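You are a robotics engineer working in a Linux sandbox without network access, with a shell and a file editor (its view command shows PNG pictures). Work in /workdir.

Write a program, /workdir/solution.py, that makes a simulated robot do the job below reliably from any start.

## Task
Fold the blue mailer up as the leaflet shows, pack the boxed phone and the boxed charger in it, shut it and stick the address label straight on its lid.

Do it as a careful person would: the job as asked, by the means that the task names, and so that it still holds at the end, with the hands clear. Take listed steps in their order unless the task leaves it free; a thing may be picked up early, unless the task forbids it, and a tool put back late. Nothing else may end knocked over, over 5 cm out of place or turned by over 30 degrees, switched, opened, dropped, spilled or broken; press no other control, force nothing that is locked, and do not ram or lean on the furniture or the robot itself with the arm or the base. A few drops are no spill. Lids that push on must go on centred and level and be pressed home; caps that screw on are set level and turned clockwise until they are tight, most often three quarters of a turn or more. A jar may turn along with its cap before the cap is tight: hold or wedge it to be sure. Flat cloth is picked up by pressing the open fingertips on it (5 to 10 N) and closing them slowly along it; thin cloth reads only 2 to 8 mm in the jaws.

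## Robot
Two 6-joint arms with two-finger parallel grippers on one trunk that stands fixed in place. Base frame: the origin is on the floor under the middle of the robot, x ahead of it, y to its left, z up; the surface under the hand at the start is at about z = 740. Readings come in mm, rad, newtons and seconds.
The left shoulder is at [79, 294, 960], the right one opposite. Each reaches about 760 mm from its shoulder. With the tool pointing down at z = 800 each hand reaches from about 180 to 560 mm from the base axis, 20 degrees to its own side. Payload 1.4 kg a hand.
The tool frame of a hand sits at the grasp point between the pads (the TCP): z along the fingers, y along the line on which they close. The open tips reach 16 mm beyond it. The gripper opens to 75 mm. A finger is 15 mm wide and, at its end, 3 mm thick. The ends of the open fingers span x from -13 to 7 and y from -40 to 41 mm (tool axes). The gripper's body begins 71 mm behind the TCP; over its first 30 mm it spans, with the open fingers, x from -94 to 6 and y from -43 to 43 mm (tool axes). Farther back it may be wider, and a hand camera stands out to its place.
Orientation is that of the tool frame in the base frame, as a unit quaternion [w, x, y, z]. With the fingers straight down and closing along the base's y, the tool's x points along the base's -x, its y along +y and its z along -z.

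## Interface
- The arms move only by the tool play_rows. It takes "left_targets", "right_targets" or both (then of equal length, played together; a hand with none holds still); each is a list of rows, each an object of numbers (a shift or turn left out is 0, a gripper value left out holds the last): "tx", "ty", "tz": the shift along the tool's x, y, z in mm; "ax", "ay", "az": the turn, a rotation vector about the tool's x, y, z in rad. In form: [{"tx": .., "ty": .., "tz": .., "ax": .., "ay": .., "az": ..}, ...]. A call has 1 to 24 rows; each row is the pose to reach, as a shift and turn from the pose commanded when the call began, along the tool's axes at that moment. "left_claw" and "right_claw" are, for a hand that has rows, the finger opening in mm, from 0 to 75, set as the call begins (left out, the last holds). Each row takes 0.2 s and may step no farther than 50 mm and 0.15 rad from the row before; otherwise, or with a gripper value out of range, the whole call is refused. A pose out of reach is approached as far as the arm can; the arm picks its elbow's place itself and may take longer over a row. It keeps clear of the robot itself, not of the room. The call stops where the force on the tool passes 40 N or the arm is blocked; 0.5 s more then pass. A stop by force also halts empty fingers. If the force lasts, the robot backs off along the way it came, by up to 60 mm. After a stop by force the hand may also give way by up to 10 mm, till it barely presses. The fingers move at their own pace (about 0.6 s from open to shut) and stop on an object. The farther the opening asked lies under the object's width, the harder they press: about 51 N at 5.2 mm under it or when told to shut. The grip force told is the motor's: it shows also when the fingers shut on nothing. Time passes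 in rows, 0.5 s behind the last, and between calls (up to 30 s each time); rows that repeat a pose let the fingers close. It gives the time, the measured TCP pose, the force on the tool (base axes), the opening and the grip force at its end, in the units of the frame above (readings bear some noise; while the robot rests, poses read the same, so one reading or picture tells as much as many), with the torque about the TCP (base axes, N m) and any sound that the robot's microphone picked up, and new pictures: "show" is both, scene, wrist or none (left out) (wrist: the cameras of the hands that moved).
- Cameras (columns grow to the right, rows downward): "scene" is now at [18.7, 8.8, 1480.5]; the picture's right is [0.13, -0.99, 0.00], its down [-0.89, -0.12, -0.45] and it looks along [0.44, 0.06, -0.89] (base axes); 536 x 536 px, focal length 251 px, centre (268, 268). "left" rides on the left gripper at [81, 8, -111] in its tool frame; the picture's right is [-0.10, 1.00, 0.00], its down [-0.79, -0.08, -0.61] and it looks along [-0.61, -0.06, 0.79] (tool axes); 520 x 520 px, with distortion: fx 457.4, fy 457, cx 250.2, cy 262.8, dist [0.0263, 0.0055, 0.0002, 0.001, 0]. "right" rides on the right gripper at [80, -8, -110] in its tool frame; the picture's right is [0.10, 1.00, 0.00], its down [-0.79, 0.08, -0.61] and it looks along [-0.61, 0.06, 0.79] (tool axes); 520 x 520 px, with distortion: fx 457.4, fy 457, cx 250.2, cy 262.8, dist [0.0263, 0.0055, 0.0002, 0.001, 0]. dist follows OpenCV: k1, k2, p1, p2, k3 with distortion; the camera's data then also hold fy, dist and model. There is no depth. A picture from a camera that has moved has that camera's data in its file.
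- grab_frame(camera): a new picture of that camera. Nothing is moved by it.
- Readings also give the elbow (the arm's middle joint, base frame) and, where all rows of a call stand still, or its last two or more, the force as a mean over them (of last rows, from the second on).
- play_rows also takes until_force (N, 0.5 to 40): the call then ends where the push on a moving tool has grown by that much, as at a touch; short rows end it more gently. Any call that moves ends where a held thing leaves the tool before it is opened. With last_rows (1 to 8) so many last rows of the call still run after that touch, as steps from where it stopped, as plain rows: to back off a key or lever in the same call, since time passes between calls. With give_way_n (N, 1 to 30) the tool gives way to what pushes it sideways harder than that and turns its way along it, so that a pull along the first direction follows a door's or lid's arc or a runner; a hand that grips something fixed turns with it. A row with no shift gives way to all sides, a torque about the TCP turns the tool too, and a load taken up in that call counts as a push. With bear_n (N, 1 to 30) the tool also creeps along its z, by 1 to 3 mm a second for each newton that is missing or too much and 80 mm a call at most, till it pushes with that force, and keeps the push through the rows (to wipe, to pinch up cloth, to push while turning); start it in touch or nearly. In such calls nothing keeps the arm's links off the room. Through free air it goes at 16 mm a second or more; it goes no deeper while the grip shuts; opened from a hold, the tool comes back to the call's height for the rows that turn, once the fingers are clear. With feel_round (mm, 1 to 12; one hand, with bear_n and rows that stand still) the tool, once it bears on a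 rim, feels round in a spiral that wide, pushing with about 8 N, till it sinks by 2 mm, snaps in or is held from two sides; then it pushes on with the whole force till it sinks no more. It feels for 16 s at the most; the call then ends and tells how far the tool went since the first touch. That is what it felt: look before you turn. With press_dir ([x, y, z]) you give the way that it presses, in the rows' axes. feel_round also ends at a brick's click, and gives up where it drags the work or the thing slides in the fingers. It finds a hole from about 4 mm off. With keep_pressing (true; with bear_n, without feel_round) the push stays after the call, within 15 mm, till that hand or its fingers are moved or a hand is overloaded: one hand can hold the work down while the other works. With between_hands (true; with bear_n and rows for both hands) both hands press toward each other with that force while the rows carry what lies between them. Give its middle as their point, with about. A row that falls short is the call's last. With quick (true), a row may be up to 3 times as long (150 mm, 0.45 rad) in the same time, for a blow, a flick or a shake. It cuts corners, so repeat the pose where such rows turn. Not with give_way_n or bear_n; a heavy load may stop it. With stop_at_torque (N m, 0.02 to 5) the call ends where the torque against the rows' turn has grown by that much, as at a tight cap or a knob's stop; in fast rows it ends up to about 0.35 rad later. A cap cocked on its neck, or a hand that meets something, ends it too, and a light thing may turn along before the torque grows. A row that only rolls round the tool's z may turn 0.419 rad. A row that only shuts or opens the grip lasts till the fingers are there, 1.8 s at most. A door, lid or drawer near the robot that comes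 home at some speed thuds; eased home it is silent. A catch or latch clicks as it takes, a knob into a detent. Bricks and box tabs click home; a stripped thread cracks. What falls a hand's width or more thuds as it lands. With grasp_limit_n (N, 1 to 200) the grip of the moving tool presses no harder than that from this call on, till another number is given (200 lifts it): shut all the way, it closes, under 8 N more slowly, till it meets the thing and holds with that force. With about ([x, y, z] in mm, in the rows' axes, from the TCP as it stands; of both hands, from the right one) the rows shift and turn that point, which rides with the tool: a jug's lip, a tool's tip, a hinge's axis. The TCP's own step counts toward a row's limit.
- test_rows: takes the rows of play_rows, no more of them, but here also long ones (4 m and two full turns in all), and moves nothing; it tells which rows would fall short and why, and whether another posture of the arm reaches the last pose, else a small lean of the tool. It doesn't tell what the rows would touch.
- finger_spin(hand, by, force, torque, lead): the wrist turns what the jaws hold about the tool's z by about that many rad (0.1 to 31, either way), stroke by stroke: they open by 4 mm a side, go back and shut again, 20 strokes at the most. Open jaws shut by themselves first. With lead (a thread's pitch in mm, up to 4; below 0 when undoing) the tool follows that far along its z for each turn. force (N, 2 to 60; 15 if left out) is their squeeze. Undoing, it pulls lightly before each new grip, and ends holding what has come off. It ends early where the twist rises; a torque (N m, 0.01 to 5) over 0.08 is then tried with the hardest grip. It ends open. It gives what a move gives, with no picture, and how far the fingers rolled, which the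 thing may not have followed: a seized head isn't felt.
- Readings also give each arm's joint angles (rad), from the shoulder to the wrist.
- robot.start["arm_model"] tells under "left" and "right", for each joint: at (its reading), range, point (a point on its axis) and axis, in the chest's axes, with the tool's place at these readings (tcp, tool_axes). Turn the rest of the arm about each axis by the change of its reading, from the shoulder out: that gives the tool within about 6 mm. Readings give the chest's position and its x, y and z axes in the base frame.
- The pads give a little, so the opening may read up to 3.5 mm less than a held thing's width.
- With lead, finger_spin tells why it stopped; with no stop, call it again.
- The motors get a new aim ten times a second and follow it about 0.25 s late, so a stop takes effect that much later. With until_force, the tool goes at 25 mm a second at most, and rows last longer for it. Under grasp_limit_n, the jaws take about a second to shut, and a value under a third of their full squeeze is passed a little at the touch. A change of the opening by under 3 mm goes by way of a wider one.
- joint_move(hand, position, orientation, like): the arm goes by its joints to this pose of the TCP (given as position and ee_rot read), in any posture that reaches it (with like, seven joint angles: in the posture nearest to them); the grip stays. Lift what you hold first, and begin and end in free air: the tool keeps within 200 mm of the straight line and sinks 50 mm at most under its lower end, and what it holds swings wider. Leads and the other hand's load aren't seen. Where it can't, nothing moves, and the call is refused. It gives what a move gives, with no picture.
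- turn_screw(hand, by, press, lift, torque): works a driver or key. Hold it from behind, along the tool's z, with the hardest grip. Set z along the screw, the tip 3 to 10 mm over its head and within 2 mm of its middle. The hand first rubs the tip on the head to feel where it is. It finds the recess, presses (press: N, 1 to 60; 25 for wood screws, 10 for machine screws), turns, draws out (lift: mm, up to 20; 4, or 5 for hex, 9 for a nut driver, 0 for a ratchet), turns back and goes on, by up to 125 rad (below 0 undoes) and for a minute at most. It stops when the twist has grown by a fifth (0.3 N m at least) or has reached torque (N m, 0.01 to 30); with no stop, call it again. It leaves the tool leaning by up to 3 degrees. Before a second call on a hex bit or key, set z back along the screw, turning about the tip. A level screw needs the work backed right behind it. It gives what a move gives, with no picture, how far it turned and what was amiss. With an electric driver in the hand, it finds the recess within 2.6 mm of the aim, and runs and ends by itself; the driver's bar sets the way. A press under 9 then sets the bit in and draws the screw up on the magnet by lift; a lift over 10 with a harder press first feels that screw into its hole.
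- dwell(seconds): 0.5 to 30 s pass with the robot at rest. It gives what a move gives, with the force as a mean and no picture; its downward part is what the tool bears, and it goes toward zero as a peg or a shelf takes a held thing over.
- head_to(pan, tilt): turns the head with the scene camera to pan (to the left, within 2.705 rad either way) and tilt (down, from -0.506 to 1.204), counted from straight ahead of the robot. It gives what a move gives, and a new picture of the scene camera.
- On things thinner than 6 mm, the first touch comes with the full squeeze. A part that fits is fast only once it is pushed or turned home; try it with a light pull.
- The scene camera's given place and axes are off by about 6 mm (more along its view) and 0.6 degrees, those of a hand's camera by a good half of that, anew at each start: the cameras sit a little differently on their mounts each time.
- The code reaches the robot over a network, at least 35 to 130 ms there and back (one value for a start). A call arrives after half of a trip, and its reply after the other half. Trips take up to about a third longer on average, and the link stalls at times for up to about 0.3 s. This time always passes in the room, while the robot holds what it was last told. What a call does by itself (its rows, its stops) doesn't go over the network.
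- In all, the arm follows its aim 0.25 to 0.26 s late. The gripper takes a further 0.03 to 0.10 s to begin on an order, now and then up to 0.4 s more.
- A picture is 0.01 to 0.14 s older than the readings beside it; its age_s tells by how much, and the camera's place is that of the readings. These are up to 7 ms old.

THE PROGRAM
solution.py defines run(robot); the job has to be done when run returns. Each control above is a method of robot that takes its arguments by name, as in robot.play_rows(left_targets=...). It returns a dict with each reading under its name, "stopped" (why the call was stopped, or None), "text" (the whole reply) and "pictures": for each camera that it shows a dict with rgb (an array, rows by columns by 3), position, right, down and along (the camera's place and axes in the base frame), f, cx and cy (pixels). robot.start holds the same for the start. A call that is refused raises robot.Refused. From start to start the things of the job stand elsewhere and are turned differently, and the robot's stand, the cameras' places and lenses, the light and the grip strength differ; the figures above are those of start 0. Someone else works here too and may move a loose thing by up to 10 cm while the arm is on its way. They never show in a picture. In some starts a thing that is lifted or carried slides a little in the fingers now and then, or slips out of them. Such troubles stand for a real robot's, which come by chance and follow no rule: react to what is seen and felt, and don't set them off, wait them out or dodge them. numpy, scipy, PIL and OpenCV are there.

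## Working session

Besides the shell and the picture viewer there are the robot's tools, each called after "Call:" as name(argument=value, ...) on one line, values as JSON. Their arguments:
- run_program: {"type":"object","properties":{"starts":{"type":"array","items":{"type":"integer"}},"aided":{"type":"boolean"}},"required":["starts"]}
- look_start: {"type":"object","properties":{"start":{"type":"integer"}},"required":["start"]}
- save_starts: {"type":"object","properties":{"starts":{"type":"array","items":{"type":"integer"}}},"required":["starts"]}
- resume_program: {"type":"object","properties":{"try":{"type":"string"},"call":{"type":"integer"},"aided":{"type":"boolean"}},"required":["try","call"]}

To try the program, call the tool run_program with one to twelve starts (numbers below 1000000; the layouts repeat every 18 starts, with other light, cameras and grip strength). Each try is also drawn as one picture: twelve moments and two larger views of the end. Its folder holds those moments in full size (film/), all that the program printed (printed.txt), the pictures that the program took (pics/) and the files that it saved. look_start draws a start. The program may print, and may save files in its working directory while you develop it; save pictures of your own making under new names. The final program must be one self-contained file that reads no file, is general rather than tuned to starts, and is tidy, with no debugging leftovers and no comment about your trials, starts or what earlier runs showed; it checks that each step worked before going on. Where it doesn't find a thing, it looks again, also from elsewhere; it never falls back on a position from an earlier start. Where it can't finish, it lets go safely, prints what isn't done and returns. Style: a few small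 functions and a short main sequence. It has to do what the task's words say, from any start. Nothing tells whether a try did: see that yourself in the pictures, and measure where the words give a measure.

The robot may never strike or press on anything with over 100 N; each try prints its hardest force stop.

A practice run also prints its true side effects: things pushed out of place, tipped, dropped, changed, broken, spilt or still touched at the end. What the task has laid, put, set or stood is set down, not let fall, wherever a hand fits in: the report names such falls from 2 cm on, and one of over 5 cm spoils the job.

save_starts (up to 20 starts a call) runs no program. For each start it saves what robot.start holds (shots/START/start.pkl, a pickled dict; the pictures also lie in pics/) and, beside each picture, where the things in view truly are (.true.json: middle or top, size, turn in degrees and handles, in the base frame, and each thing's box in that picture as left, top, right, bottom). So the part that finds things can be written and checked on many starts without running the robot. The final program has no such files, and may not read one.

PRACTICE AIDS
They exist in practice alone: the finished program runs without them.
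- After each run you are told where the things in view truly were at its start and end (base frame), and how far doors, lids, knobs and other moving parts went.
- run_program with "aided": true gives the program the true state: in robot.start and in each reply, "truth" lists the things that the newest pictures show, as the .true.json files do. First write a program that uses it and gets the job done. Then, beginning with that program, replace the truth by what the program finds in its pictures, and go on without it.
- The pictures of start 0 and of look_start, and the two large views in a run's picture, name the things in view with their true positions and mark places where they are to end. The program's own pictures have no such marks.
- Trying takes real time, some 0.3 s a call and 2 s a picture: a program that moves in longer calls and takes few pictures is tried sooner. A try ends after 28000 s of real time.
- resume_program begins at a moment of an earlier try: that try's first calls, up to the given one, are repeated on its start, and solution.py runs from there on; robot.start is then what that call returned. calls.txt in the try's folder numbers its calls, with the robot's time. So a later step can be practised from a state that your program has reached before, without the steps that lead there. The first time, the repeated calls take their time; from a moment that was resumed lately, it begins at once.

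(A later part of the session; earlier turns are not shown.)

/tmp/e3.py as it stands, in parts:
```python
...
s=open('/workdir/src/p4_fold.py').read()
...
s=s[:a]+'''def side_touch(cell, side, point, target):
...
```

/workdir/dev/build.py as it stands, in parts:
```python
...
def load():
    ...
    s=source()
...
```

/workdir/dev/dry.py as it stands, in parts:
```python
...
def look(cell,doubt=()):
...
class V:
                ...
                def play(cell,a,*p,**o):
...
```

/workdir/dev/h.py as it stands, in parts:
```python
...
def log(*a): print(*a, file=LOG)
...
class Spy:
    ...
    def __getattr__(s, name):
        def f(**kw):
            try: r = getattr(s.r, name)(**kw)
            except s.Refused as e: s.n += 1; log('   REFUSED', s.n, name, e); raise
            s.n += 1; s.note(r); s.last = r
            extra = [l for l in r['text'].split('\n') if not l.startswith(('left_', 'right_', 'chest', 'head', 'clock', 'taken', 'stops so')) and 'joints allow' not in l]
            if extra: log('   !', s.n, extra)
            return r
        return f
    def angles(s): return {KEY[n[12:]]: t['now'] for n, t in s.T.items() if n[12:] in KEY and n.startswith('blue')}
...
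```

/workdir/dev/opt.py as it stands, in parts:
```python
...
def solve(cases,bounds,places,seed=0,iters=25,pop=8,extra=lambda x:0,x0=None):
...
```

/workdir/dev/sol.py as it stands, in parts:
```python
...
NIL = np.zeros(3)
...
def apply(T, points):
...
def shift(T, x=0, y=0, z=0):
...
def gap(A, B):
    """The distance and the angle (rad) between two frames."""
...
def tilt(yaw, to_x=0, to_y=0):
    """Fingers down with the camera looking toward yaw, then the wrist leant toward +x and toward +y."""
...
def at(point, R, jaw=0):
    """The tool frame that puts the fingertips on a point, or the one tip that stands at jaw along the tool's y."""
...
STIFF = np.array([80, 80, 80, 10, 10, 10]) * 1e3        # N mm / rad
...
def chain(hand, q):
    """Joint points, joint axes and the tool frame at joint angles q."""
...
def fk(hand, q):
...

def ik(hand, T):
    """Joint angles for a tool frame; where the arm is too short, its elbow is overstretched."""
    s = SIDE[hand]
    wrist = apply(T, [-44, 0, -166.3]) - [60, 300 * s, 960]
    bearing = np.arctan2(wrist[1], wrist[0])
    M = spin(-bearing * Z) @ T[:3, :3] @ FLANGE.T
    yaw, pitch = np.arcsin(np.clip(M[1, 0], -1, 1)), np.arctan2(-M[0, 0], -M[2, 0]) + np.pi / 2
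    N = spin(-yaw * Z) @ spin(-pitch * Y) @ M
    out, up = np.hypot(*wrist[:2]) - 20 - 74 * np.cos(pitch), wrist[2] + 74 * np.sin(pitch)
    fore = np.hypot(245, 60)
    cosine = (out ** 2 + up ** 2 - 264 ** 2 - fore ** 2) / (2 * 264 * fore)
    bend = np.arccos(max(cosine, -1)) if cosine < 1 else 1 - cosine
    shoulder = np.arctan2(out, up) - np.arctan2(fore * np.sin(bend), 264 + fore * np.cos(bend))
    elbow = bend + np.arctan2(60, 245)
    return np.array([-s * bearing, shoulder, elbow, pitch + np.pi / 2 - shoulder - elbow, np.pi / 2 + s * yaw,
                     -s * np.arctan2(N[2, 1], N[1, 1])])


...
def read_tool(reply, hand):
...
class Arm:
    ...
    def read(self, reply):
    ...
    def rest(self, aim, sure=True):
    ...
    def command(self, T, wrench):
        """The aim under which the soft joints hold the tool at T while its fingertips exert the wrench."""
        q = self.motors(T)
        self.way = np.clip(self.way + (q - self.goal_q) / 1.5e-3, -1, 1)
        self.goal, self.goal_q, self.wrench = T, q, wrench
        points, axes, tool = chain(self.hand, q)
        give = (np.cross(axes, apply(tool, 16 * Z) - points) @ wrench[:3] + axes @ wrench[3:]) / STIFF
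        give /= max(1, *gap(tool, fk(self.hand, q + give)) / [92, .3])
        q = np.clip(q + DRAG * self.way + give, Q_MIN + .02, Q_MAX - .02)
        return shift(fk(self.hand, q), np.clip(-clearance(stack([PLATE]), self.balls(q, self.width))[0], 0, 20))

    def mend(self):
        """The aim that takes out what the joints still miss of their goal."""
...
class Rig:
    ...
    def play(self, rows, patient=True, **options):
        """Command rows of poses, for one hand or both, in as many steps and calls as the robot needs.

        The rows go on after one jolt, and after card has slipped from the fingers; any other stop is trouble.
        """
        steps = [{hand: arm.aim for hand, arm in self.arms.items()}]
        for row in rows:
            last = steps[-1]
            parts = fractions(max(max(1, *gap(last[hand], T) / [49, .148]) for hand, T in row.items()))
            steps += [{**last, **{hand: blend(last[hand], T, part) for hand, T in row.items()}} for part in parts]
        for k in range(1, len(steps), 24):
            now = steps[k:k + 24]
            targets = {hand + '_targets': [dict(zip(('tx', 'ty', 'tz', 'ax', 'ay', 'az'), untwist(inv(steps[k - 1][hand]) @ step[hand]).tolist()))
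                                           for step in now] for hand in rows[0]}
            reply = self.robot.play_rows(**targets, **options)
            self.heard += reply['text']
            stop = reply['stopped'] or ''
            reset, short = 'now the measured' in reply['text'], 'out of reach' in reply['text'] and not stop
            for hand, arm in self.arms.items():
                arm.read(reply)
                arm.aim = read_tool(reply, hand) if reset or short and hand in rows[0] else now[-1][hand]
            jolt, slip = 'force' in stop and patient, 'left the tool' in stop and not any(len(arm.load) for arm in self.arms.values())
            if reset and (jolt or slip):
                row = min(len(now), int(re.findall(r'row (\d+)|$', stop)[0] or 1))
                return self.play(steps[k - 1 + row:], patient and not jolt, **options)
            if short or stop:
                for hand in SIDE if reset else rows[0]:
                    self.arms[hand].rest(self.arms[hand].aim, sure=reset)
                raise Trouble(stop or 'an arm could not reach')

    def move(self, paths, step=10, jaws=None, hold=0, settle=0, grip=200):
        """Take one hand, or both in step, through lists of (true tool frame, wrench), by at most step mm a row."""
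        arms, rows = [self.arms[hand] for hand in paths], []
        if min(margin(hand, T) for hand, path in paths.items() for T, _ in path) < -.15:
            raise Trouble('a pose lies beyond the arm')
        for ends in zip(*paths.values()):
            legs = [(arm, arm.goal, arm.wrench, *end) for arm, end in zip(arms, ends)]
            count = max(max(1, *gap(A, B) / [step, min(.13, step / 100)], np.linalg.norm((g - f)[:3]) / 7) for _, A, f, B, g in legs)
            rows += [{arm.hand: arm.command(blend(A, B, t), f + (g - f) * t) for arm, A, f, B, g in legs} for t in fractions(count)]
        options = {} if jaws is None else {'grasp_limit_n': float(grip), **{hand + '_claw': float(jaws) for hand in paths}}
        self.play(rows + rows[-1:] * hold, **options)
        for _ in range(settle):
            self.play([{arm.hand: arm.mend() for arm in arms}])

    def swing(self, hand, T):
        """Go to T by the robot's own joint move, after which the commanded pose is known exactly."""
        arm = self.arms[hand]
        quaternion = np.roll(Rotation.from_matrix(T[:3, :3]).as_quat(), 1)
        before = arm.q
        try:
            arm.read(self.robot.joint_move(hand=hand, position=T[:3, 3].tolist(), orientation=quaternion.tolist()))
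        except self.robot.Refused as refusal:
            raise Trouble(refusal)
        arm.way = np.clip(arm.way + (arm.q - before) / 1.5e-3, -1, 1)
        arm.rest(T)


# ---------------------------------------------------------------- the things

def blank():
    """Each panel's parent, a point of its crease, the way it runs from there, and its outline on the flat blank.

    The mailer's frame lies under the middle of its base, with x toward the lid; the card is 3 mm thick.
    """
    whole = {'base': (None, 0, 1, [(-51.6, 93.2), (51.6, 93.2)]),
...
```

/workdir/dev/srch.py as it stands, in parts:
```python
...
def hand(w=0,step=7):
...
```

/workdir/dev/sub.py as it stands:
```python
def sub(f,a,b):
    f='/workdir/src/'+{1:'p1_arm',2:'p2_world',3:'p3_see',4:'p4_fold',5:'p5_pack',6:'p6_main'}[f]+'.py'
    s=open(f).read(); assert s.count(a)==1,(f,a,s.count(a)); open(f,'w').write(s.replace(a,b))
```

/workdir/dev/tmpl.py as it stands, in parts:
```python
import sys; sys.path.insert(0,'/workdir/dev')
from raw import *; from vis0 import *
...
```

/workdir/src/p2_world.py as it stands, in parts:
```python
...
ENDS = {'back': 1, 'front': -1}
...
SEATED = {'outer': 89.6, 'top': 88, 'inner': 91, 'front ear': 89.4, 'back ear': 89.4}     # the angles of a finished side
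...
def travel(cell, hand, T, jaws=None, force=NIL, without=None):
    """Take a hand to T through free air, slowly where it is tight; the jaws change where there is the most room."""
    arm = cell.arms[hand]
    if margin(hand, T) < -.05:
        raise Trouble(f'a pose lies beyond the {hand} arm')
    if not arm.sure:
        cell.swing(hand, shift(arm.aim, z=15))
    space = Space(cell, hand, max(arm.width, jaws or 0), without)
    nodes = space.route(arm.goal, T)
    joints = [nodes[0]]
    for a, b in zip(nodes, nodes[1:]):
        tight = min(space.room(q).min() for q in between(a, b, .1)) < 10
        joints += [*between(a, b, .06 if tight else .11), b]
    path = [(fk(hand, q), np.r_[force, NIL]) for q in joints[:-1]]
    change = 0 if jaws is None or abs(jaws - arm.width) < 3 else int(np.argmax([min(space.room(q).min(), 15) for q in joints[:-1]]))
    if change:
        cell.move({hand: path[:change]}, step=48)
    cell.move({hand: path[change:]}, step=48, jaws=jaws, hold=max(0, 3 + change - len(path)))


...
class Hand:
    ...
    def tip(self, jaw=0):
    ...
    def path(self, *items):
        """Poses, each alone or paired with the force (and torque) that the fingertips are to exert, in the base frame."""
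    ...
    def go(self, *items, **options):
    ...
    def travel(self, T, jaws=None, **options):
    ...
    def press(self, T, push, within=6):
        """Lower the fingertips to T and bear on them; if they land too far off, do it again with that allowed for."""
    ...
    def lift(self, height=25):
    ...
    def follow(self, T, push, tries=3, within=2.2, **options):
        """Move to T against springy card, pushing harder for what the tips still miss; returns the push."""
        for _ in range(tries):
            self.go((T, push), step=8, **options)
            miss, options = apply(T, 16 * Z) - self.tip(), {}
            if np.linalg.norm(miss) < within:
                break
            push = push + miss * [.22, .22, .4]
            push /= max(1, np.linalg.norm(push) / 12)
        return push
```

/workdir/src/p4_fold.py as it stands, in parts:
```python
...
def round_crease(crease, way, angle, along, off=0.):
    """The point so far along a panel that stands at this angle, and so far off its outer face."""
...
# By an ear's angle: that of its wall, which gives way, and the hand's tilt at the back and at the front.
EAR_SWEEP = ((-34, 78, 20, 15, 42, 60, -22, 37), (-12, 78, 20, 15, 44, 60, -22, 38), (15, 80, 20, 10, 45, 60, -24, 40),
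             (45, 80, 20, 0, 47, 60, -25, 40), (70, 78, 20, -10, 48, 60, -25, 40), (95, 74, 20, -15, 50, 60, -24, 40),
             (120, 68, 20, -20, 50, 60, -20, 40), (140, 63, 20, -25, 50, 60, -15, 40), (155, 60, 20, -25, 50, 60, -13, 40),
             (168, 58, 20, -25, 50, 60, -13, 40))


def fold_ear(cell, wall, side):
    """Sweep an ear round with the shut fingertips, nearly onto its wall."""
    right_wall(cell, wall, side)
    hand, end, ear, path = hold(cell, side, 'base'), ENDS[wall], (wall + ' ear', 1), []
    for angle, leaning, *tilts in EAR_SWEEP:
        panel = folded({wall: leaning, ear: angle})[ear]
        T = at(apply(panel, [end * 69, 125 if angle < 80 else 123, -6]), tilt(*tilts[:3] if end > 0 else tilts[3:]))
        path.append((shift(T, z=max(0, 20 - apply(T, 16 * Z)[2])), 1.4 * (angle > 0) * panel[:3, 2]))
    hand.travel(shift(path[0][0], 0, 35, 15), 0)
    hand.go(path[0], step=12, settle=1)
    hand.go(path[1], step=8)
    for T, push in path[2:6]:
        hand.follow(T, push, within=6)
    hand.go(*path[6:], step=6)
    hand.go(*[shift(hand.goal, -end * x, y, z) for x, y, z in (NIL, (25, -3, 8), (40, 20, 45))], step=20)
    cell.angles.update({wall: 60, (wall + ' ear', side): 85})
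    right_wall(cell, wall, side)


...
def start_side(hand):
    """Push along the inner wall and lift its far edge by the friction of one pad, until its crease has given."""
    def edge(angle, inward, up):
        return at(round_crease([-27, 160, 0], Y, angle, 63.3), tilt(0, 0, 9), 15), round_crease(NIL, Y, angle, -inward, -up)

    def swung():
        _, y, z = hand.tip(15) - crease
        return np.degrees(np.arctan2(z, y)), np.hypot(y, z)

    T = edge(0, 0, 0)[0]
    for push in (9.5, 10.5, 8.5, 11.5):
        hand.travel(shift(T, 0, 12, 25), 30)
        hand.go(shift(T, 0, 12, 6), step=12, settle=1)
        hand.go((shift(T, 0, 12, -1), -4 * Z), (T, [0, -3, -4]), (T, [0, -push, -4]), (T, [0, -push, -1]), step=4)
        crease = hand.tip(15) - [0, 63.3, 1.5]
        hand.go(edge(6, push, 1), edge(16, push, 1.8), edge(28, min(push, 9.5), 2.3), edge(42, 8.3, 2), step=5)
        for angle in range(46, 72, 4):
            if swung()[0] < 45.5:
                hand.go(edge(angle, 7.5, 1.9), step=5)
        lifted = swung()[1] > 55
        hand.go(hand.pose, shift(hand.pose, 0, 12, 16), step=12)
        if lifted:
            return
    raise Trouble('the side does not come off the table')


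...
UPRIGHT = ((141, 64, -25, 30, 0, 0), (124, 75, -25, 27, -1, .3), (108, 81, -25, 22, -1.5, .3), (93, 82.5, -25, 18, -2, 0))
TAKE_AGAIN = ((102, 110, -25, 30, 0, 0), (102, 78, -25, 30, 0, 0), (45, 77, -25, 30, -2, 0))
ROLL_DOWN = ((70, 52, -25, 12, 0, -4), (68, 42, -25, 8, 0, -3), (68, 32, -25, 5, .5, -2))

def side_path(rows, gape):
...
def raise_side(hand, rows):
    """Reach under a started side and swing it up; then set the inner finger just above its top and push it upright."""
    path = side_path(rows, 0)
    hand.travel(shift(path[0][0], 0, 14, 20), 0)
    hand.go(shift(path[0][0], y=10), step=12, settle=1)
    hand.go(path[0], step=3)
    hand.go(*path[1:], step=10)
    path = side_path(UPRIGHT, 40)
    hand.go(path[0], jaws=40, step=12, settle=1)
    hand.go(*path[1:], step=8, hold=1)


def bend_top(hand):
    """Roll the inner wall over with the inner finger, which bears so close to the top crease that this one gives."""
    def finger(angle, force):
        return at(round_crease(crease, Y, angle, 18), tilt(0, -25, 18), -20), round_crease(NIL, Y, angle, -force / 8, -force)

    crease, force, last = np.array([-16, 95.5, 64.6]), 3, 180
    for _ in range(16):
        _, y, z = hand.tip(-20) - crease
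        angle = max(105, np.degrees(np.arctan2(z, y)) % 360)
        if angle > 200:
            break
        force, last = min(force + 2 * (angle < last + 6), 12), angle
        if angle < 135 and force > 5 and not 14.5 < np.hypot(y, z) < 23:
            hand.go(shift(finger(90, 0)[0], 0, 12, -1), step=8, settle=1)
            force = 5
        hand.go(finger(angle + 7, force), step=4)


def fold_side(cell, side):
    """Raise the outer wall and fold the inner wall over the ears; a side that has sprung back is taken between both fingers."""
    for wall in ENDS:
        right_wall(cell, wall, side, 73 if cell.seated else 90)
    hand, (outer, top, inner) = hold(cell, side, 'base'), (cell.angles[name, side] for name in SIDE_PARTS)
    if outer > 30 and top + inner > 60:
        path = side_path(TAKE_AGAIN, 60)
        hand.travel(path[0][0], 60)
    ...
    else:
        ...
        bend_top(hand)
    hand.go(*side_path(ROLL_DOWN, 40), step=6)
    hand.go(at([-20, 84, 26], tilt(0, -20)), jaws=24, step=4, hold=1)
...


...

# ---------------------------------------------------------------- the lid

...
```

```bash
cd /workdir; cp -r src /tmp/src_099; cat > /tmp/e.py <<'E'
import sys; sys.path.insert(0,'/workdir/dev')
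from sub import sub
# resync
sub(1,"""                arm.aim = read_tool(reply, hand) if reset or short and hand in rows[0] else now[-1][hand]
""","""                lost = reset or short and hand in rows[0]
                arm.aim, arm.sure = (read_tool(reply, hand), False) if lost else (now[-1][hand], arm.sure)
""")
sub(1,"self.arms[hand].rest(self.arms[hand].aim, sure=reset)","self.arms[hand].rest(self.arms[hand].aim, sure=False)")
sub(1,"""        for _ in range(settle):
            self.play([{arm.hand: arm.mend() for arm in arms}])
""","""        if settle:
            for arm in arms:
                self.regain(arm)
            self.play([{arm.hand: arm.mend() for arm in arms}])
""")
sub(1,'''        arm.way = np.clip(arm.way + (arm.q - before) / 1.5e-3, -1, 1)
        arm.rest(T)
''','''        arm.way = np.clip(arm.way + (arm.q - before) / 1.5e-3, -1, 1)
        arm.rest(T)

    def regain(self, arm):
        """After a stop the commanded pose is known only roughly: in free air, set it anew."""
        if not arm.sure:
            goals = arm.goal, arm.goal_q
            with suppress(Trouble):
                self.swing(arm.hand, arm.aim)
            arm.goal, arm.goal_q = goals
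''')
sub(2,"""    if not arm.sure:
        cell.swing(hand, shift(arm.aim, z=15))
""","""    cell.regain(arm)
""")
sub(6,"""    if not arm.sure:
        with suppress(Trouble):
            cell.swing(hand, fk(hand, arm.q))
""","""    cell.regain(arm)
""")
# follow
sub(1,'''def ik(hand, T):
''','''def levers(hand, q):
    """How the fingertips shift and turn with each joint."""
    points, axes, tool = chain(hand, q)
    return np.c_[np.cross(axes, apply(tool, 16 * Z) - points), axes]


def ik(hand, T):
''')
sub(1,"""        points, axes, tool = chain(self.hand, q)
        give = (np.cross(axes, apply(tool, 16 * Z) - points) @ wrench[:3] + axes @ wrench[3:]) / STIFF
        give /= max(1, *gap(tool, fk(self.hand, q + give)) / [92, .3])
""","""        give = levers(self.hand, q) @ wrench / STIFF
        give /= max(1, *gap(fk(self.hand, q), fk(self.hand, q + give)) / [92, .3])
""")
sub(2,"""            push = push + miss * [.22, .22, .4]
""","""            arms = levers(self.name, self.arm.q)[:, :3] @ (self.thing.pose @ self.flip)[:3, :3]
            push = push + np.linalg.solve(arms.T @ (arms / STIFF[:, None]) / 1.5 + np.eye(3), miss)
""")
# ears
sub(4,"""EAR_SWEEP = ((-34, 78, 20, 15, 42, 60, -22, 37), (-12, 78, 20, 15, 44, 60, -22, 38), (15, 80, 20, 10, 45, 60, -24, 40),
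             (45, 80, 20, 0, 47, 60, -25, 40), (70, 78, 20, -10, 48, 60, -25, 40), (95, 74, 20, -15, 50, 60, -24, 40),
             (120, 68, 20, -20, 50, 60, -20, 40), (140, 63, 20, -25, 50, 60, -15, 40), (155, 60, 20, -25, 50, 60, -13, 40),
             (168, 58, 20, -25, 50, 60, -13, 40))
""","""EAR_SWEEP = ((-34, 78, 20, 15, 42, 60, -22, 37), (-12, 78, 20, 15, 44, 60, -22, 38), (15, 82, 20, 10, 45, 60, -24, 40),
             (40, 85, 20, 2, 47, 60, -25, 40), (55, 86, 20, -4, 47, 60, -25, 40), (72, 83, 20, -10, 48, 60, -25, 40),
             (95, 76, 20, -15, 50, 60, -24, 40), (120, 68, 20, -20, 50, 60, -20, 40), (140, 63, 20, -25, 50, 60, -15, 40),
             (155, 60, 20, -25, 50, 60, -13, 40), (168, 58, 20, -25, 50, 60, -13, 40))
""")
sub(4,"125 if angle < 80 else 123, -6]","126 if angle < 80 else 123, -6]")
sub(4,"1.4 * (angle > 0) * panel[:3, 2]))","(1.4 * (angle > 0) + .6 * (30 < angle < 60)) * panel[:3, 2]))")
sub(4,"""    for T, push in path[2:6]:
        hand.follow(T, push, within=6)
    hand.go(*path[6:], step=6)
""","""    for T, push in path[2:7]:
        hand.follow(T, push, within=5)
    hand.go(*path[7:], step=6)
""")
# sides
sub(4,"swung()[0] < 45.5","swung()[0] < 49")
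sub(4,"""ROLL_DOWN = ((70, 52, -25, 12, 0, -4), (68, 42, -25, 8, 0, -3), (68, 32, -25, 5, .5, -2))""",
"""ROLL_DOWN = ((77, 62, -25, 18, -1.5, -6), (77, 52, -25, 10, -1, -9), (77, 42, -25, 5, -.5, -8), (77, 28, -20, 0, 0, -5))""")
sub(4,"""    path = side_path(UPRIGHT, 40)
    hand.go(path[0], jaws=40, step=12, settle=1)""","""    path = side_path(UPRIGHT, 28)
    hand.go(path[0], jaws=28, step=12, settle=1)""")
sub(4,"tilt(0, -25, 18), -20), round_crease(NIL, Y, angle, -force / 8, -force)","tilt(0, -25, 18), -14), round_crease(NIL, Y, angle, -force / 8, -force)")
sub(4,"_, y, z = hand.tip(-20) - crease","_, y, z = hand.tip(-14) - crease")
sub(4,"if angle > 200:","if angle > 178:")
a=open('/workdir/src/p4_fold.py').read()
i=a.index("    hand.go(*side_path(ROLL_DOWN, 40), step=6)"); j=a.index("# ---------------------------------------------------------------- the lid")
a=a[:i]+'''    path = side_path(ROLL_DOWN, 18)
    hand.go(path[0], jaws=18, step=6, hold=1)
    hand.go(path[1], step=5)
    hand.go(*path[2:], step=5)
    if seat_wall(hand):
        cell.seated.add(side)
        cell.angles.update({(name, side): angle for name, angle in SEATED.items()})
        look(cell, ENDS)
        T = at([-14, 90, 68], tilt(0, -20))
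        hand.travel(shift(T, z=20), 0)
        hand.press(T, -22 * Z, within=9)
        hand.lift()


def seat_wall(hand):
    """Hold the doubled wall lightly and drag its inner half down; returns whether the tab has clicked into the base."""
    cell, T = hand.cell, at([-29, 90, 26], tilt(0, -11))
    cell.heard = ''
    for _ in range(3):
        hand.go(shift(T, 0, -3, -5), jaws=18, step=4)
        hand.go((T, 3 * Z), jaws=10.5, step=4, hold=3)
        if not 12.5 < hand.arm.width < 20:
            break
    for jaws, out, down in ((10.5, 7, 18), (10.5, 9, 23), (9.7, 3, 24), (9.2, 3, 26)):
        if 'click' not in cell.heard:
            drag = np.array([4, out, -down, 24 * out, 0, 0])
            hand.go(T, jaws=15, hold=2)
            hand.go(T, jaws=jaws, hold=6)
            hand.go((T, drag * [0, 1, 0, 1, 0, 0]), step=3)
            hand.go((T, drag), (shift(T, z=-4), drag), step=3, hold=2)
            hand.go(hand.pose)
    hand.go(hand.pose, jaws=max(22, min(hand.arm.width + 10, 75)), hold=1)
    hand.go(shift(hand.pose, -8, 0, 55), step=25)
    return 'click' in cell.heard


'''+a[j:]
open('/workdir/src/p4_fold.py','w').write(a)
h=open('/workdir/dev/h.py').read()
h=h.replace("            if extra: log('   !', s.n, extra)\n","            if extra: log('   !', s.n, extra)\n            if name == 'joint_move' and s.n > 60: log('   SWING', s.n, kw['hand'], np.array(r['left_contact_force']), np.array(r['right_contact_force']), s.cell.held)\n")
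open('/workdir/dev/h.py','w').write(h)
E
python3 /tmp/e.py; grep -n 'settle=2\|\.sure' src/*.py; awk '/^=== 9/,/^=== 10/' runs/099_start97/log.txt | grep -v 'travel:\|TRACK' | sed -E 's/ (lfe|rfe|rbe|lbe|Lid)=-?[0-9]+//g; s/ +/ /g' | cut -c1-150
```

```text
src/p1_arm.py:217:        self.aim, self.goal_q, self.wrench, self.sure = aim, ik(self.hand, aim), np.zeros(6), sure
src/p1_arm.py:295:                arm.aim, arm.sure = (read_tool(reply, hand), False) if lost else (now[-1][hand], arm.sure)
src/p1_arm.py:335:        if not arm.sure:
src/p2_world.py:53:        self.sure = self.placed = False     # whether it has been seen since it was last handled, and seen in its final place
src/p3_see.py:258:            pose, score = (None, 0) if thing.sure else find_thing(view, thing, *place)
src/p3_see.py:261:                thing.pose, thing.sure, thing.placed = pose, True, len(cell.seated) == 2 and (np.abs(offset[:2]) < [45, 80]).all()
src/p3_see.py:262:    if cell.label.sure and not cell.label.placed:
src/p3_see.py:264:    return [thing.name for thing in (*cell.goods, cell.label) if not thing.sure]
src/p3_see.py:286:    if not thing.sure:
src/p3_see.py:293:        thing.sure = True
src/p3_see.py:363:    unsure = [thing for thing in (*cell.goods, cell.label) if not thing.sure]
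src/p5_pack.py:52:    good.sure = False
src/p5_pack.py:71:            good.sure = good.placed
src/p5_pack.py:97:    hand, balls, good.sure = Hand(cell, 'right', thing=good), footprint(good), False
src/p5_pack.py:195:    cell.label.sure = False
src/p6_main.py:52:        thing.sure = False
=== 9 fold the left wall (call 310, clock 634, real 618, cpu 26) M[367 12 -4.6] F=83 B=84 rw=8 lw=3
312 fold_side/right_wall:1262 l [ 54.3 122.4 120.1] e[ 0.3 0.4 -1.9] w0 g43 r1 | M[367 12 -4.6] F=83 B=89 rw=8 lw=17 Tk=-3
313 fold_side/right_wall:1263 l [ 72.9 163.7 135.7] e[ 0.9 1.7 -1.3] w0 g43 r3 | M[366 12 -4.5] F=83 B=84 rw=8 lw=4 Tk=-3
316 fold_side/right_wall:1262 l [-66.8 59.7 48.9] e[-2.8 -0.3 0.9] w0 g43 r10 | M[367 12 -4.6] F=93 B=84 rw=8 lw=4 Tk=-3
317 fold_side/right_wall:1263 l [-82.5 102.2 61.5] e[-0.5 2.2 -1.5] w0 g43 r6 | M[367 12 -4.6] F=84 B=84 rw=8 lw=4 Tk=-3
321 fold_side/start_side:1285 l [-29.3 222.3 6.7] e[-2.3 1.8 -1.6] w30 g0 r8 | M[367 12 -4.6] F=84 B=84 rw=8 lw=4 Tk=-3
322 fold_side/start_side:1286 l [-28.5 206.5 5.7] e[-1.5 -2. 3.3] w31 g4 r10 | M[367 12 -4.6] F=84 B=84 rw=8 lw=4 Tk=-3
323 fold_side/start_side:1288 l [-28.7 193.9 43.9] e[-1.7 1.6 -0.8] w31 g3 r9 | M[367 12 -4.6] lt=15 F=84 li=24 B=84 rw=8 lw=4 Tk=-3
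324 fold_side/start_side:1291 l [-28.4 192.3 46. ] e[-1.4 3.1 -1.9] w30 g2 r7 | M[367 12 -4.6] lt=15 F=84 li=27 B=84 rw=8 lw=4 Tk=-3
325 fold_side/start_side:1291 l [-28.5 188.6 50.1] e[-1.5 2.7 -0.7] w30 g3 r7 | M[367 12 -4.6] lt=14 F=84 li=32 B=84 rw=8 lw=4 Tk=-3
326 fold_side/start_side:1291 l [-28.8 184.8 53.2] e[-1.8 2.4 -0.4] w30 g2 r7 | M[367 12 -4.6] lt=13 F=84 li=39 B=84 rw=8 lw=4 Tk=-3
327 fold_side/start_side:1293 l [-26.9 199.4 69.4] e[1.9 2.6 0.2] w30 g0 r6 | M[367 12 -4.6] F=84 li=14 B=84 rw=8 lw=4 Tk=-3
330 fold_side/raise_side:1317 l [-15.2 234.6 4. ] e[ 0.8 -0.4 0. ] w0 g43 r3 | M[367 12 -4.6] F=84 li=14 B=84 rw=8 lw=4 Tk=-3
331 fold_side/raise_side:1318 l [-14.5 225.8 6.2] e[1.5 0.8 2.2] w0 g43 r11 | M[367 12 -4.6] F=84 li=14 B=84 rw=8 lw=4 Tk=-3
333 fold_side/raise_side:1319 l [-18.4 144.4 77.3] e[-2.4 4.4 -4.7] w0 g43 r3 | M[366 12 -4.6] lo=52 lt=3 F=84 li=22 B=84 rw=8 lw=4 Tk=-3
335 fold_side/raise_side:1321 l [-19.1 159.5 51.6] e[-3.1 1.2 -2.4] w40 g0 r6 | M[366 12 -4.6] lo=53 lt=3 F=84 li=22 B=84 rw=8 lw=4 Tk=-3
336 fold_side/raise_side:1322 l [-14.9 108.6 78.6] e[ 1.1 -3.4 2.3] w40 g0 r6 | M[366 12 -4.6] lo=90 lt=7 F=84 li=26 B=84 rw=8 lw=4 Tk=-3
337 fold_side/bend_top:1980 l [-16.7 80.6 52.6] e[-0.7 -0.4 -3.2] w40 g1 r4 | M[366 12 -4.6] lo=87 lt=68 F=84 li=48 B=84 rw=8 lw=4 Tk=-3
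338 step/fold_side:1358 l [-17.9 85.6 28.7] e[-1.9 -2.3 -1.5] w40 g1 r4 | M[366 12 -4.6] lo=88 lt=85 F=84 li=65 B=84 rw=8 lw=4 Tk=-3
339 step/fold_side:1359 l [-18.4 84.1 25.9] e[ 1.6 0.1 -0.1] w24 g1 r5 | M[366 12 -4.6] lo=89 lt=89 F=84 li=72 B=84 rw=8 lw=4 Tk=-3
340 fold_side/seat_wall:1985 l [-19.6 85.5 24.5] e[ 9.4 -4.5 3.5] w22 g2 r7 | M[366 12 -4.6] lo=89 lt=90 F=84 li=75 B=84 rw=8 lw=4 Tk=-3
341 fold_side/seat_wall:1986 l [-20.2 88.8 25.6] e[ 8.8 -1.2 0.6] w11 g3 r6 | M[366 12 -4.6] lo=90 lt=70 F=84 li=108 B=84 rw=8 lw=4 Tk=-3
342 fold_side/seat_wall:1992 l [-23.5 90.9 28.7] e[5.5 0.9 2.7] w15 g1 r2 | M[366 12 -4.6] lo=90 lt=70 F=84 li=108 B=84 rw=8 lw=4 Tk=-3
343 fold_side/seat_wall:1993 l [-23.4 90.1 28.7] e[5.6 0.1 2.7] w11 g4 r1 | M[366 12 -4.6] lo=90 lt=70 F=84 li=108 B=84 rw=8 lw=4 Tk=-3
 DRAG 10.5 200 8 18
 ! 344 ['stopped in row 2 (left hand): the held thing left the tool; the commanded pose is now the measured one']
345 fold_side/seat_wall:1996 l [-24.5 101.5 28.9] e[ 4.5 11.5 2.9] w11 g4 r7 | M[365 18 -5.2] lo=90 lt=70 F=84 li=110 B=84 rw=8 lw=4 Tk=-3
 ! 346 ['heard: click']
346 fold_side/seat_wall:1997 l [-18.2 107.9 5.4] e[ 10.8 17.9 -16.6] w11 g4 r11 | M[366 24 -6.2] lo=90 lt=82 F=84 li=98 B=83 rw=8 lw=4 Tk=-3
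347 fold_side/seat_wall:1998 l [-17. 104.2 5.9] e[ 1.2 -3.7 0.4] w10 g1 r5 | M[366 24 -6.2] lo=90 lt=82 F=84 li=98 B=83 rw=8 lw=4 Tk=-3
348 fold_side/seat_wall:1999 l [-17.1 109.2 6.6] e[-0.1 5. 0.7] w22 g1 r6 | M[366 24 -6.2] lo=90 lt=82 F=84 li=98 B=83 rw=8 lw=4 Tk=-3
349 fold_side/seat_wall:2000 l [-37.3 94.5 78.2] e[-0.3 4.5 0.2] w22 g0 r4 | M[366 24 -6.2] lo=90 lt=80 F=84 li=99 B=83 rw=8 lw=4 Tk=-3
350 fold_side/seat_wall:2004 l [-16.6 93.7 79. ] e[-2.6 3.7 -1. ] w0 g40 r4 | M[366 24 -6.2] lo=90 lt=80 F=84 li=99 B=83 rw=8 lw=4 Tk=-3
352 seat_wall/press:541 l [-14.1 91.4 72.8] e[-0.1 1.4 -1.2] w0 g40 r3 | M[366 24 -6.2] lo=90 lt=80 F=84 li=99 B=83 rw=8 lw=4 Tk=-3
353 seat_wall/press:542 l [-35.3 98.5 47. ] e[-21.3 8.5 -21. ] w0 g40 r7 | M[366 24 -6.2] lo=90 lt=80 F=84 li=99 B=83 rw=8 lw=4 Tk=-3
354 seat_wall/press:546 l [-15.5 93. 79.9] e[-1.5 3. -0.1] w0 g41 r3 | M[366 24 -6.2] lo=90 lt=80 F=84 li=99 B=83 rw=8 lw=4 Tk=-3
356 seat_wall/press:541 l [-7.6 85.4 72.2] e[-0.6 1.3 -1.8] w0 g40 r2 | M[366 24 -6.2] lo=90 lt=80 F=84 li=99 B=83 rw=8 lw=4 Tk=-3
357 seat_wall/press:542 l [-34.2 97.5 44.1] e[-27.2 13.4 -23.9] w0 g40 r5 | M[366 24 -6.2] lo=90 lt=80 F=84 li=99 B=83 rw=8 lw=4 Tk=-3
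358 seat_wall/press:546 l [-8.4 87.2 79. ] e[-1.4 3.1 -1. ] w0 g40 r3 | M[366 24 -6.2] lo=90 lt=80 F=84 li=99 B=83 rw=8 lw=4 Tk=-3
360 seat_wall/press:541 l [ 0.9 80.2 72.9] e[ 0.9 1.3 -1.1] w0 g40 r3 | M[366 24 -6.2] lo=90 lt=80 F=84 li=99 B=83 rw=8 lw=4 Tk=-3
361 seat_wall/press:542 l [-33.6 96.2 39.8] e[-33.6 17.4 -28.2] w0 g40 r2 | M[366 24 -6.2] lo=90 lt=80 F=84 li=99 B=83 rw=8 lw=4 Tk=-3
362 seat_wall/lift:550 l [-36.9 96.1 65.4] e[-3.3 -0.1 0.6] w0 g40 r3 | M[366 24 -6.2] lo=90 lt=80 F=84 li=99 B=83 rw=8 lw=4 Tk=-3
=== 10 fold the right wall (call 367, clock 734, real 753, cpu 29) M[366 24 -6.2] lo=90 lt=80 F=84 li=99 B=83 rw=8 lw=4 Tk=-3
```

```bash
cd /workdir/dev; python3 -c "import build; build.load()"; python3 dry.py 3 2>&1 | tail -8; cd ..; python3 dev/build.py h "TRIES=4"
```

```text
   slide_mailer:1094 r T phone:-9
   slide_mailer:1096 l feeder:-9
   fold_ear:1263 r wallR:-8
   set_down:1575 r T phone:-13
   take_label:1653 l label:-9
   take_label:1654 l label:-23 feeder:-10
   take_label:1655 l label:-23
   take_label:1657 l label:-22
```

Call:
run_program(starts=[108,110,111,113,117,119,120,122,123,125,137,141], aided=true)

```text
start 108: the program ran to its end; ended at 1291 s after 702 calls; force stops 1, the hardest at 40 N; side effects: none; picture: runs/100_start108/film.png
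truly, at the start (base frame, mm): blue mailer middle [376.0, 36.0, 741.0], turned -86.0 degrees; boxed phone middle [547.0, -158.0, 749.0], turned 46.0 degrees; blue mailer inside top [380.0, 37.0, 743.0], turned -86.0 degrees; boxed charger middle [366.0, -279.0, 750.0], turned 77.0 degrees; address label middle [414.0, 384.0, 815.0], turned -90.0 degrees; blue mailer left front ear middle [286.0, 142.0, 741.0], turned to -0.0 degrees (shut 90.0, open 0.0); blue mailer right front ear middle [303.0, -82.0, 741.0], turned to -0.0 degrees (shut 90.0, open 0.0); blue mailer left outer wall middle [366.0, 161.0, 741.0], turned to -0.0 degrees (shut 90.0, open 0.0); blue mailer left wall top middle [363.0, 196.0, 741.0], turned to -0.0 degrees (shut 90.0, open 0.0); blue mailer left inner wall middle [360.0, 229.0, 741.0], turned to -0.0 degrees (shut 90.0, open 0.0); blue mailer front wall middle [293.0, 30.0, 741.0], turned to 0.0 degrees (shut 90.0, open 0.0); blue mailer right outer wall middle [385.0, -88.0, 741.0], turned to -0.0 degrees (shut 90.0, open 0.0); blue mailer right wall top middle [388.0, -123.0, 741.0], turned to -0.0 degrees (shut 90.0, open 0.0); blue mailer right inner wall middle [391.0, -157.0, 741.0], turned to -0.0 degrees (shut 90.0, open 0.0); blue mailer left back ear middle [448.0, 155.0, 741.0], turned to 0.0 degrees (shut 90.0, open 0.0); blue mailer back wall middle [459.0, 43.0, 741.0], turned to -0.0 degrees (shut 90.0, open 0.0)
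truly, at the end (base frame, mm): blue mailer middle [373.0, 28.0, 741.0], turned -87.0 degrees; address label middle [372.0, 11.0, 804.0], turned -88.0 degrees; blue mailer left wall top middle [369.0, 119.0, 805.0], turned to 86.5 degrees (shut 90.0, open 0.0); blue mailer left front ear middle [336.0, 117.0, 774.0], turned to 89.4 degrees (shut 90.0, open 0.0); blue mailer left outer wall middle [369.0, 122.0, 773.0], turned to 89.6 degrees (shut 90.0, open 0.0); blue mailer left lid wing middle [371.0, 110.0, 779.0], turned to 91.9 degrees (shut 90.0, open 0.0); blue mailer left inner wall middle [369.0, 115.0, 774.0], turned to 92.8 degrees (shut 90.0, open 0.0); label feeder middle [457.0, 384.0, 777.0], turned -90.0 degrees; blue mailer right wall top middle [377.0, -62.0, 805.0], turned to 86.9 degrees (shut 90.0, open 0.0); blue mailer right front ear middle [344.0, -63.0, 774.0], turned to 89.6 degrees (shut 90.0, open 0.0); blue mailer right outer wall middle [377.0, -65.0, 773.0], turned to 89.6 degrees (shut 90.0, open 0.0); blue mailer lid middle [373.0, 28.0, 802.0], turned to 91.4 degrees (shut 90.0, open 0.0); blue mailer right inner wall middle [377.0, -58.0, 774.0], turned to 92.5 degrees (shut 90.0, open 0.0); blue mailer right lid wing middle [378.0, -53.0, 779.0], turned to 91.8 degrees (shut 90.0, open 0.0); blue mailer front wall middle [318.0, 26.0, 772.0], turned to 83.1 degrees (shut 90.0, open 0.0); blue mailer tuck flap middle [324.0, 26.0, 772.0], turned to 88.0 degrees (shut 90.0, open 0.0)
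truly, parts that move: blue mailer left front ear turns from 90 (shut) to 0 (open) degrees: -0 at the start, -22.5 to 172 on the way, 89.4 at the end; blue mailer right front ear turns from 90 (shut) to 0 (open) degrees: -0 at the start, -22.5 to 172 on the way, 89.6 at the end; blue mailer left outer wall turns from 90 (shut) to 0 (open) degrees: -0 at the start, -0 to 92 on the way, 89.6 at the end; blue mailer left wall top turns from 90 (shut) to 0 (open) degrees: -0 at the start, -1.6 to 90.6 on the way, 86.5 at the end; blue mailer left inner wall turns from 90 (shut) to 0 (open) degrees: -0 at the start, -0.1 to 109.5 on the way, 92.8 at the end; blue mailer front wall turns from 90 (shut) to 0 (open) degrees: 0 at the start, 0 to 146.9 on the way, 83.1 at the end; blue mailer right outer wall turns from 90 (shut) to 0 (open) degrees: -0 at the start, -0.8 to 92 on the way, 89.6 at the end; blue mailer right wall top turns from 90 (shut) to 0 (open) degrees: -0 at the start, -1.6 to 88.3 on the way, 86.9 at the end
END 702 M[373 28 2.5] lfe=89 rfe=90 lo=90 lt=86 li=93 F=83 ro=90 rt=87 ri=92 lbe=90 B=91 rbe=90 rw=92 lw=92 Lid=91 Tk=88

start 110: the program ran to its end; ended at 1420 s after 770 calls; force stops 1, the hardest at 40 N; side effects: none; picture: runs/100_start110/film.png
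truly, at the start (base frame, mm): blue mailer middle [428.0, 134.0, 742.0], turned -73.0 degrees; boxed phone middle [393.0, -251.0, 749.0], turned -35.0 degrees; blue mailer inside top [431.0, 135.0, 743.0], turned -73.0 degrees; boxed charger middle [574.0, -226.0, 750.0], turned -20.0 degrees; address label middle [444.0, 425.0, 815.0], turned -80.0 degrees; blue mailer left front ear middle [317.0, 218.0, 741.0], turned to -0.0 degrees (shut 90.0, open 0.0); blue mailer front wall middle [348.0, 110.0, 741.0], turned to 0.0 degrees (shut 90.0, open 0.0); blue mailer left outer wall middle [392.0, 253.0, 742.0], turned to -0.0 degrees (shut 90.0, open 0.0); blue mailer right front ear middle [382.0, 3.0, 741.0], turned to -0.0 degrees (shut 90.0, open 0.0); blue mailer left wall top middle [382.0, 287.0, 742.0], turned to -0.0 degrees (shut 90.0, open 0.0); blue mailer left inner wall middle [372.0, 319.0, 742.0], turned to -0.0 degrees (shut 90.0, open 0.0); blue mailer left back ear middle [474.0, 265.0, 742.0], turned to 0.0 degrees (shut 90.0, open 0.0); blue mailer back wall middle [507.0, 157.0, 742.0], turned to -0.0 degrees (shut 90.0, open 0.0); blue mailer right wall top middle [473.0, -20.0, 742.0], turned to -0.0 degrees (shut 90.0, open 0.0); blue mailer right inner wall middle [483.0, -52.0, 742.0], turned to -0.0 degrees (shut 90.0, open 0.0); blue mailer right outer wall middle [463.0, 14.0, 742.0], turned to 0.0 degrees (shut 90.0, open 0.0)
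truly, at the end (base frame, mm): blue mailer middle [362.0, 33.0, 741.0], turned -94.0 degrees; address label middle [365.0, 15.0, 804.0], turned -94.0 degrees; blue mailer left wall top middle [369.0, 123.0, 805.0], turned to 85.5 degrees (shut 90.0, open 0.0); blue mailer left front ear middle [336.0, 125.0, 774.0], turned to 89.4 degrees (shut 90.0, open 0.0); blue mailer left outer wall middle [369.0, 127.0, 773.0], turned to 89.6 degrees (shut 90.0, open 0.0); blue mailer left lid wing middle [369.0, 115.0, 779.0], turned to 89.1 degrees (shut 90.0, open 0.0); blue mailer left inner wall middle [368.0, 119.0, 774.0], turned to 93.9 degrees (shut 90.0, open 0.0); blue mailer right wall top middle [356.0, -57.0, 805.0], turned to 86.1 degrees (shut 90.0, open 0.0); blue mailer right front ear middle [324.0, -54.0, 774.0], turned to 89.6 degrees (shut 90.0, open 0.0); blue mailer lid middle [363.0, 33.0, 802.0], turned to 91.4 degrees (shut 90.0, open 0.0); blue mailer right outer wall middle [356.0, -60.0, 773.0], turned to 89.6 degrees (shut 90.0, open 0.0); blue mailer right lid wing middle [358.0, -49.0, 779.0], turned to 89.1 degrees (shut 90.0, open 0.0); blue mailer right inner wall middle [357.0, -53.0, 774.0], turned to 93.2 degrees (shut 90.0, open 0.0); blue mailer front wall middle [307.0, 37.0, 772.0], turned to 83.0 degrees (shut 90.0, open 0.0); blue mailer tuck flap middle [314.0, 37.0, 772.0], turned to 88.0 degrees (shut 90.0, open 0.0); label feeder middle [486.0, 433.0, 777.0], turned -80.0 degrees
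truly, parts that move: blue mailer left front ear turns from 90 (shut) to 0 (open) degrees: -0 at the start, -23.1 to 172 on the way, 89.4 at the end; blue mailer front wall turns from 90 (shut) to 0 (open) degrees: 0 at the start, 0 to 147.5 on the way, 83 at the end; blue mailer left outer wall turns from 90 (shut) to 0 (open) degrees: -0 at the start, -0 to 91.9 on the way, 89.6 at the end; blue mailer right front ear turns from 90 (shut) to 0 (open) degrees: -0 at the start, -23.1 to 172 on the way, 89.6 at the end; blue mailer left wall top turns from 90 (shut) to 0 (open) degrees: -0 at the start, -1.6 to 87.9 on the way, 85.5 at the end; blue mailer left inner wall turns from 90 (shut) to 0 (open) degrees: -0 at the start, -0 to 109.3 on the way, 93.9 at the end; blue mailer left back ear turns from 90 (shut) to 0 (open) degrees: 0 at the start, -27.4 to 171 on the way, 89.5 at the end; blue mailer back wall turns from 90 (shut) to 0 (open) degrees: -0 at the start, -0.4 to 148.4 on the way, 91.2 at the end
END 770 M[362 33 -4.0] lfe=89 F=83 lo=90 rfe=90 lt=86 li=94 lbe=90 B=91 rt=86 ri=93 ro=90 rbe=90 rw=89 lw=89 Lid=91 Tk=88

start 111: the program ran to its end; ended at 1472 s after 767 calls; force stops 0; side effects: none; picture: runs/100_start111/film.png
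truly, at the start (base frame, mm): blue mailer middle [367.0, 50.0, 741.0], turned -96.0 degrees; boxed phone middle [354.0, -320.0, 749.0], turned 104.0 degrees; blue mailer inside top [371.0, 50.0, 743.0], turned -96.0 degrees; boxed charger middle [474.0, -181.0, 750.0], turned -45.0 degrees; address label middle [468.0, 358.0, 815.0], turned -101.0 degrees; blue mailer right wall top middle [351.0, -109.0, 741.0], turned to -0.0 degrees (shut 90.0, open 0.0); blue mailer right inner wall middle [347.0, -143.0, 741.0], turned to -0.0 degrees (shut 90.0, open 0.0); blue mailer right outer wall middle [354.0, -74.0, 741.0], turned to -0.0 degrees (shut 90.0, open 0.0); blue mailer right front ear middle [274.0, -53.0, 741.0], turned to -0.0 degrees (shut 90.0, open 0.0); blue mailer right back ear middle [437.0, -70.0, 741.0], turned to 0.0 degrees (shut 90.0, open 0.0); blue mailer left front ear middle [298.0, 171.0, 741.0], turned to -0.0 degrees (shut 90.0, open 0.0); blue mailer front wall middle [285.0, 59.0, 741.0], turned to 0.0 degrees (shut 90.0, open 0.0); blue mailer left outer wall middle [380.0, 174.0, 741.0], turned to -0.0 degrees (shut 90.0, open 0.0); blue mailer left wall top middle [384.0, 209.0, 741.0], turned to -0.0 degrees (shut 90.0, open 0.0); blue mailer back wall middle [450.0, 41.0, 741.0], turned to -0.0 degrees (shut 90.0, open 0.0); blue mailer right lid wing middle [520.0, -71.0, 741.0], turned to 0.0 degrees (shut 90.0, open 0.0)
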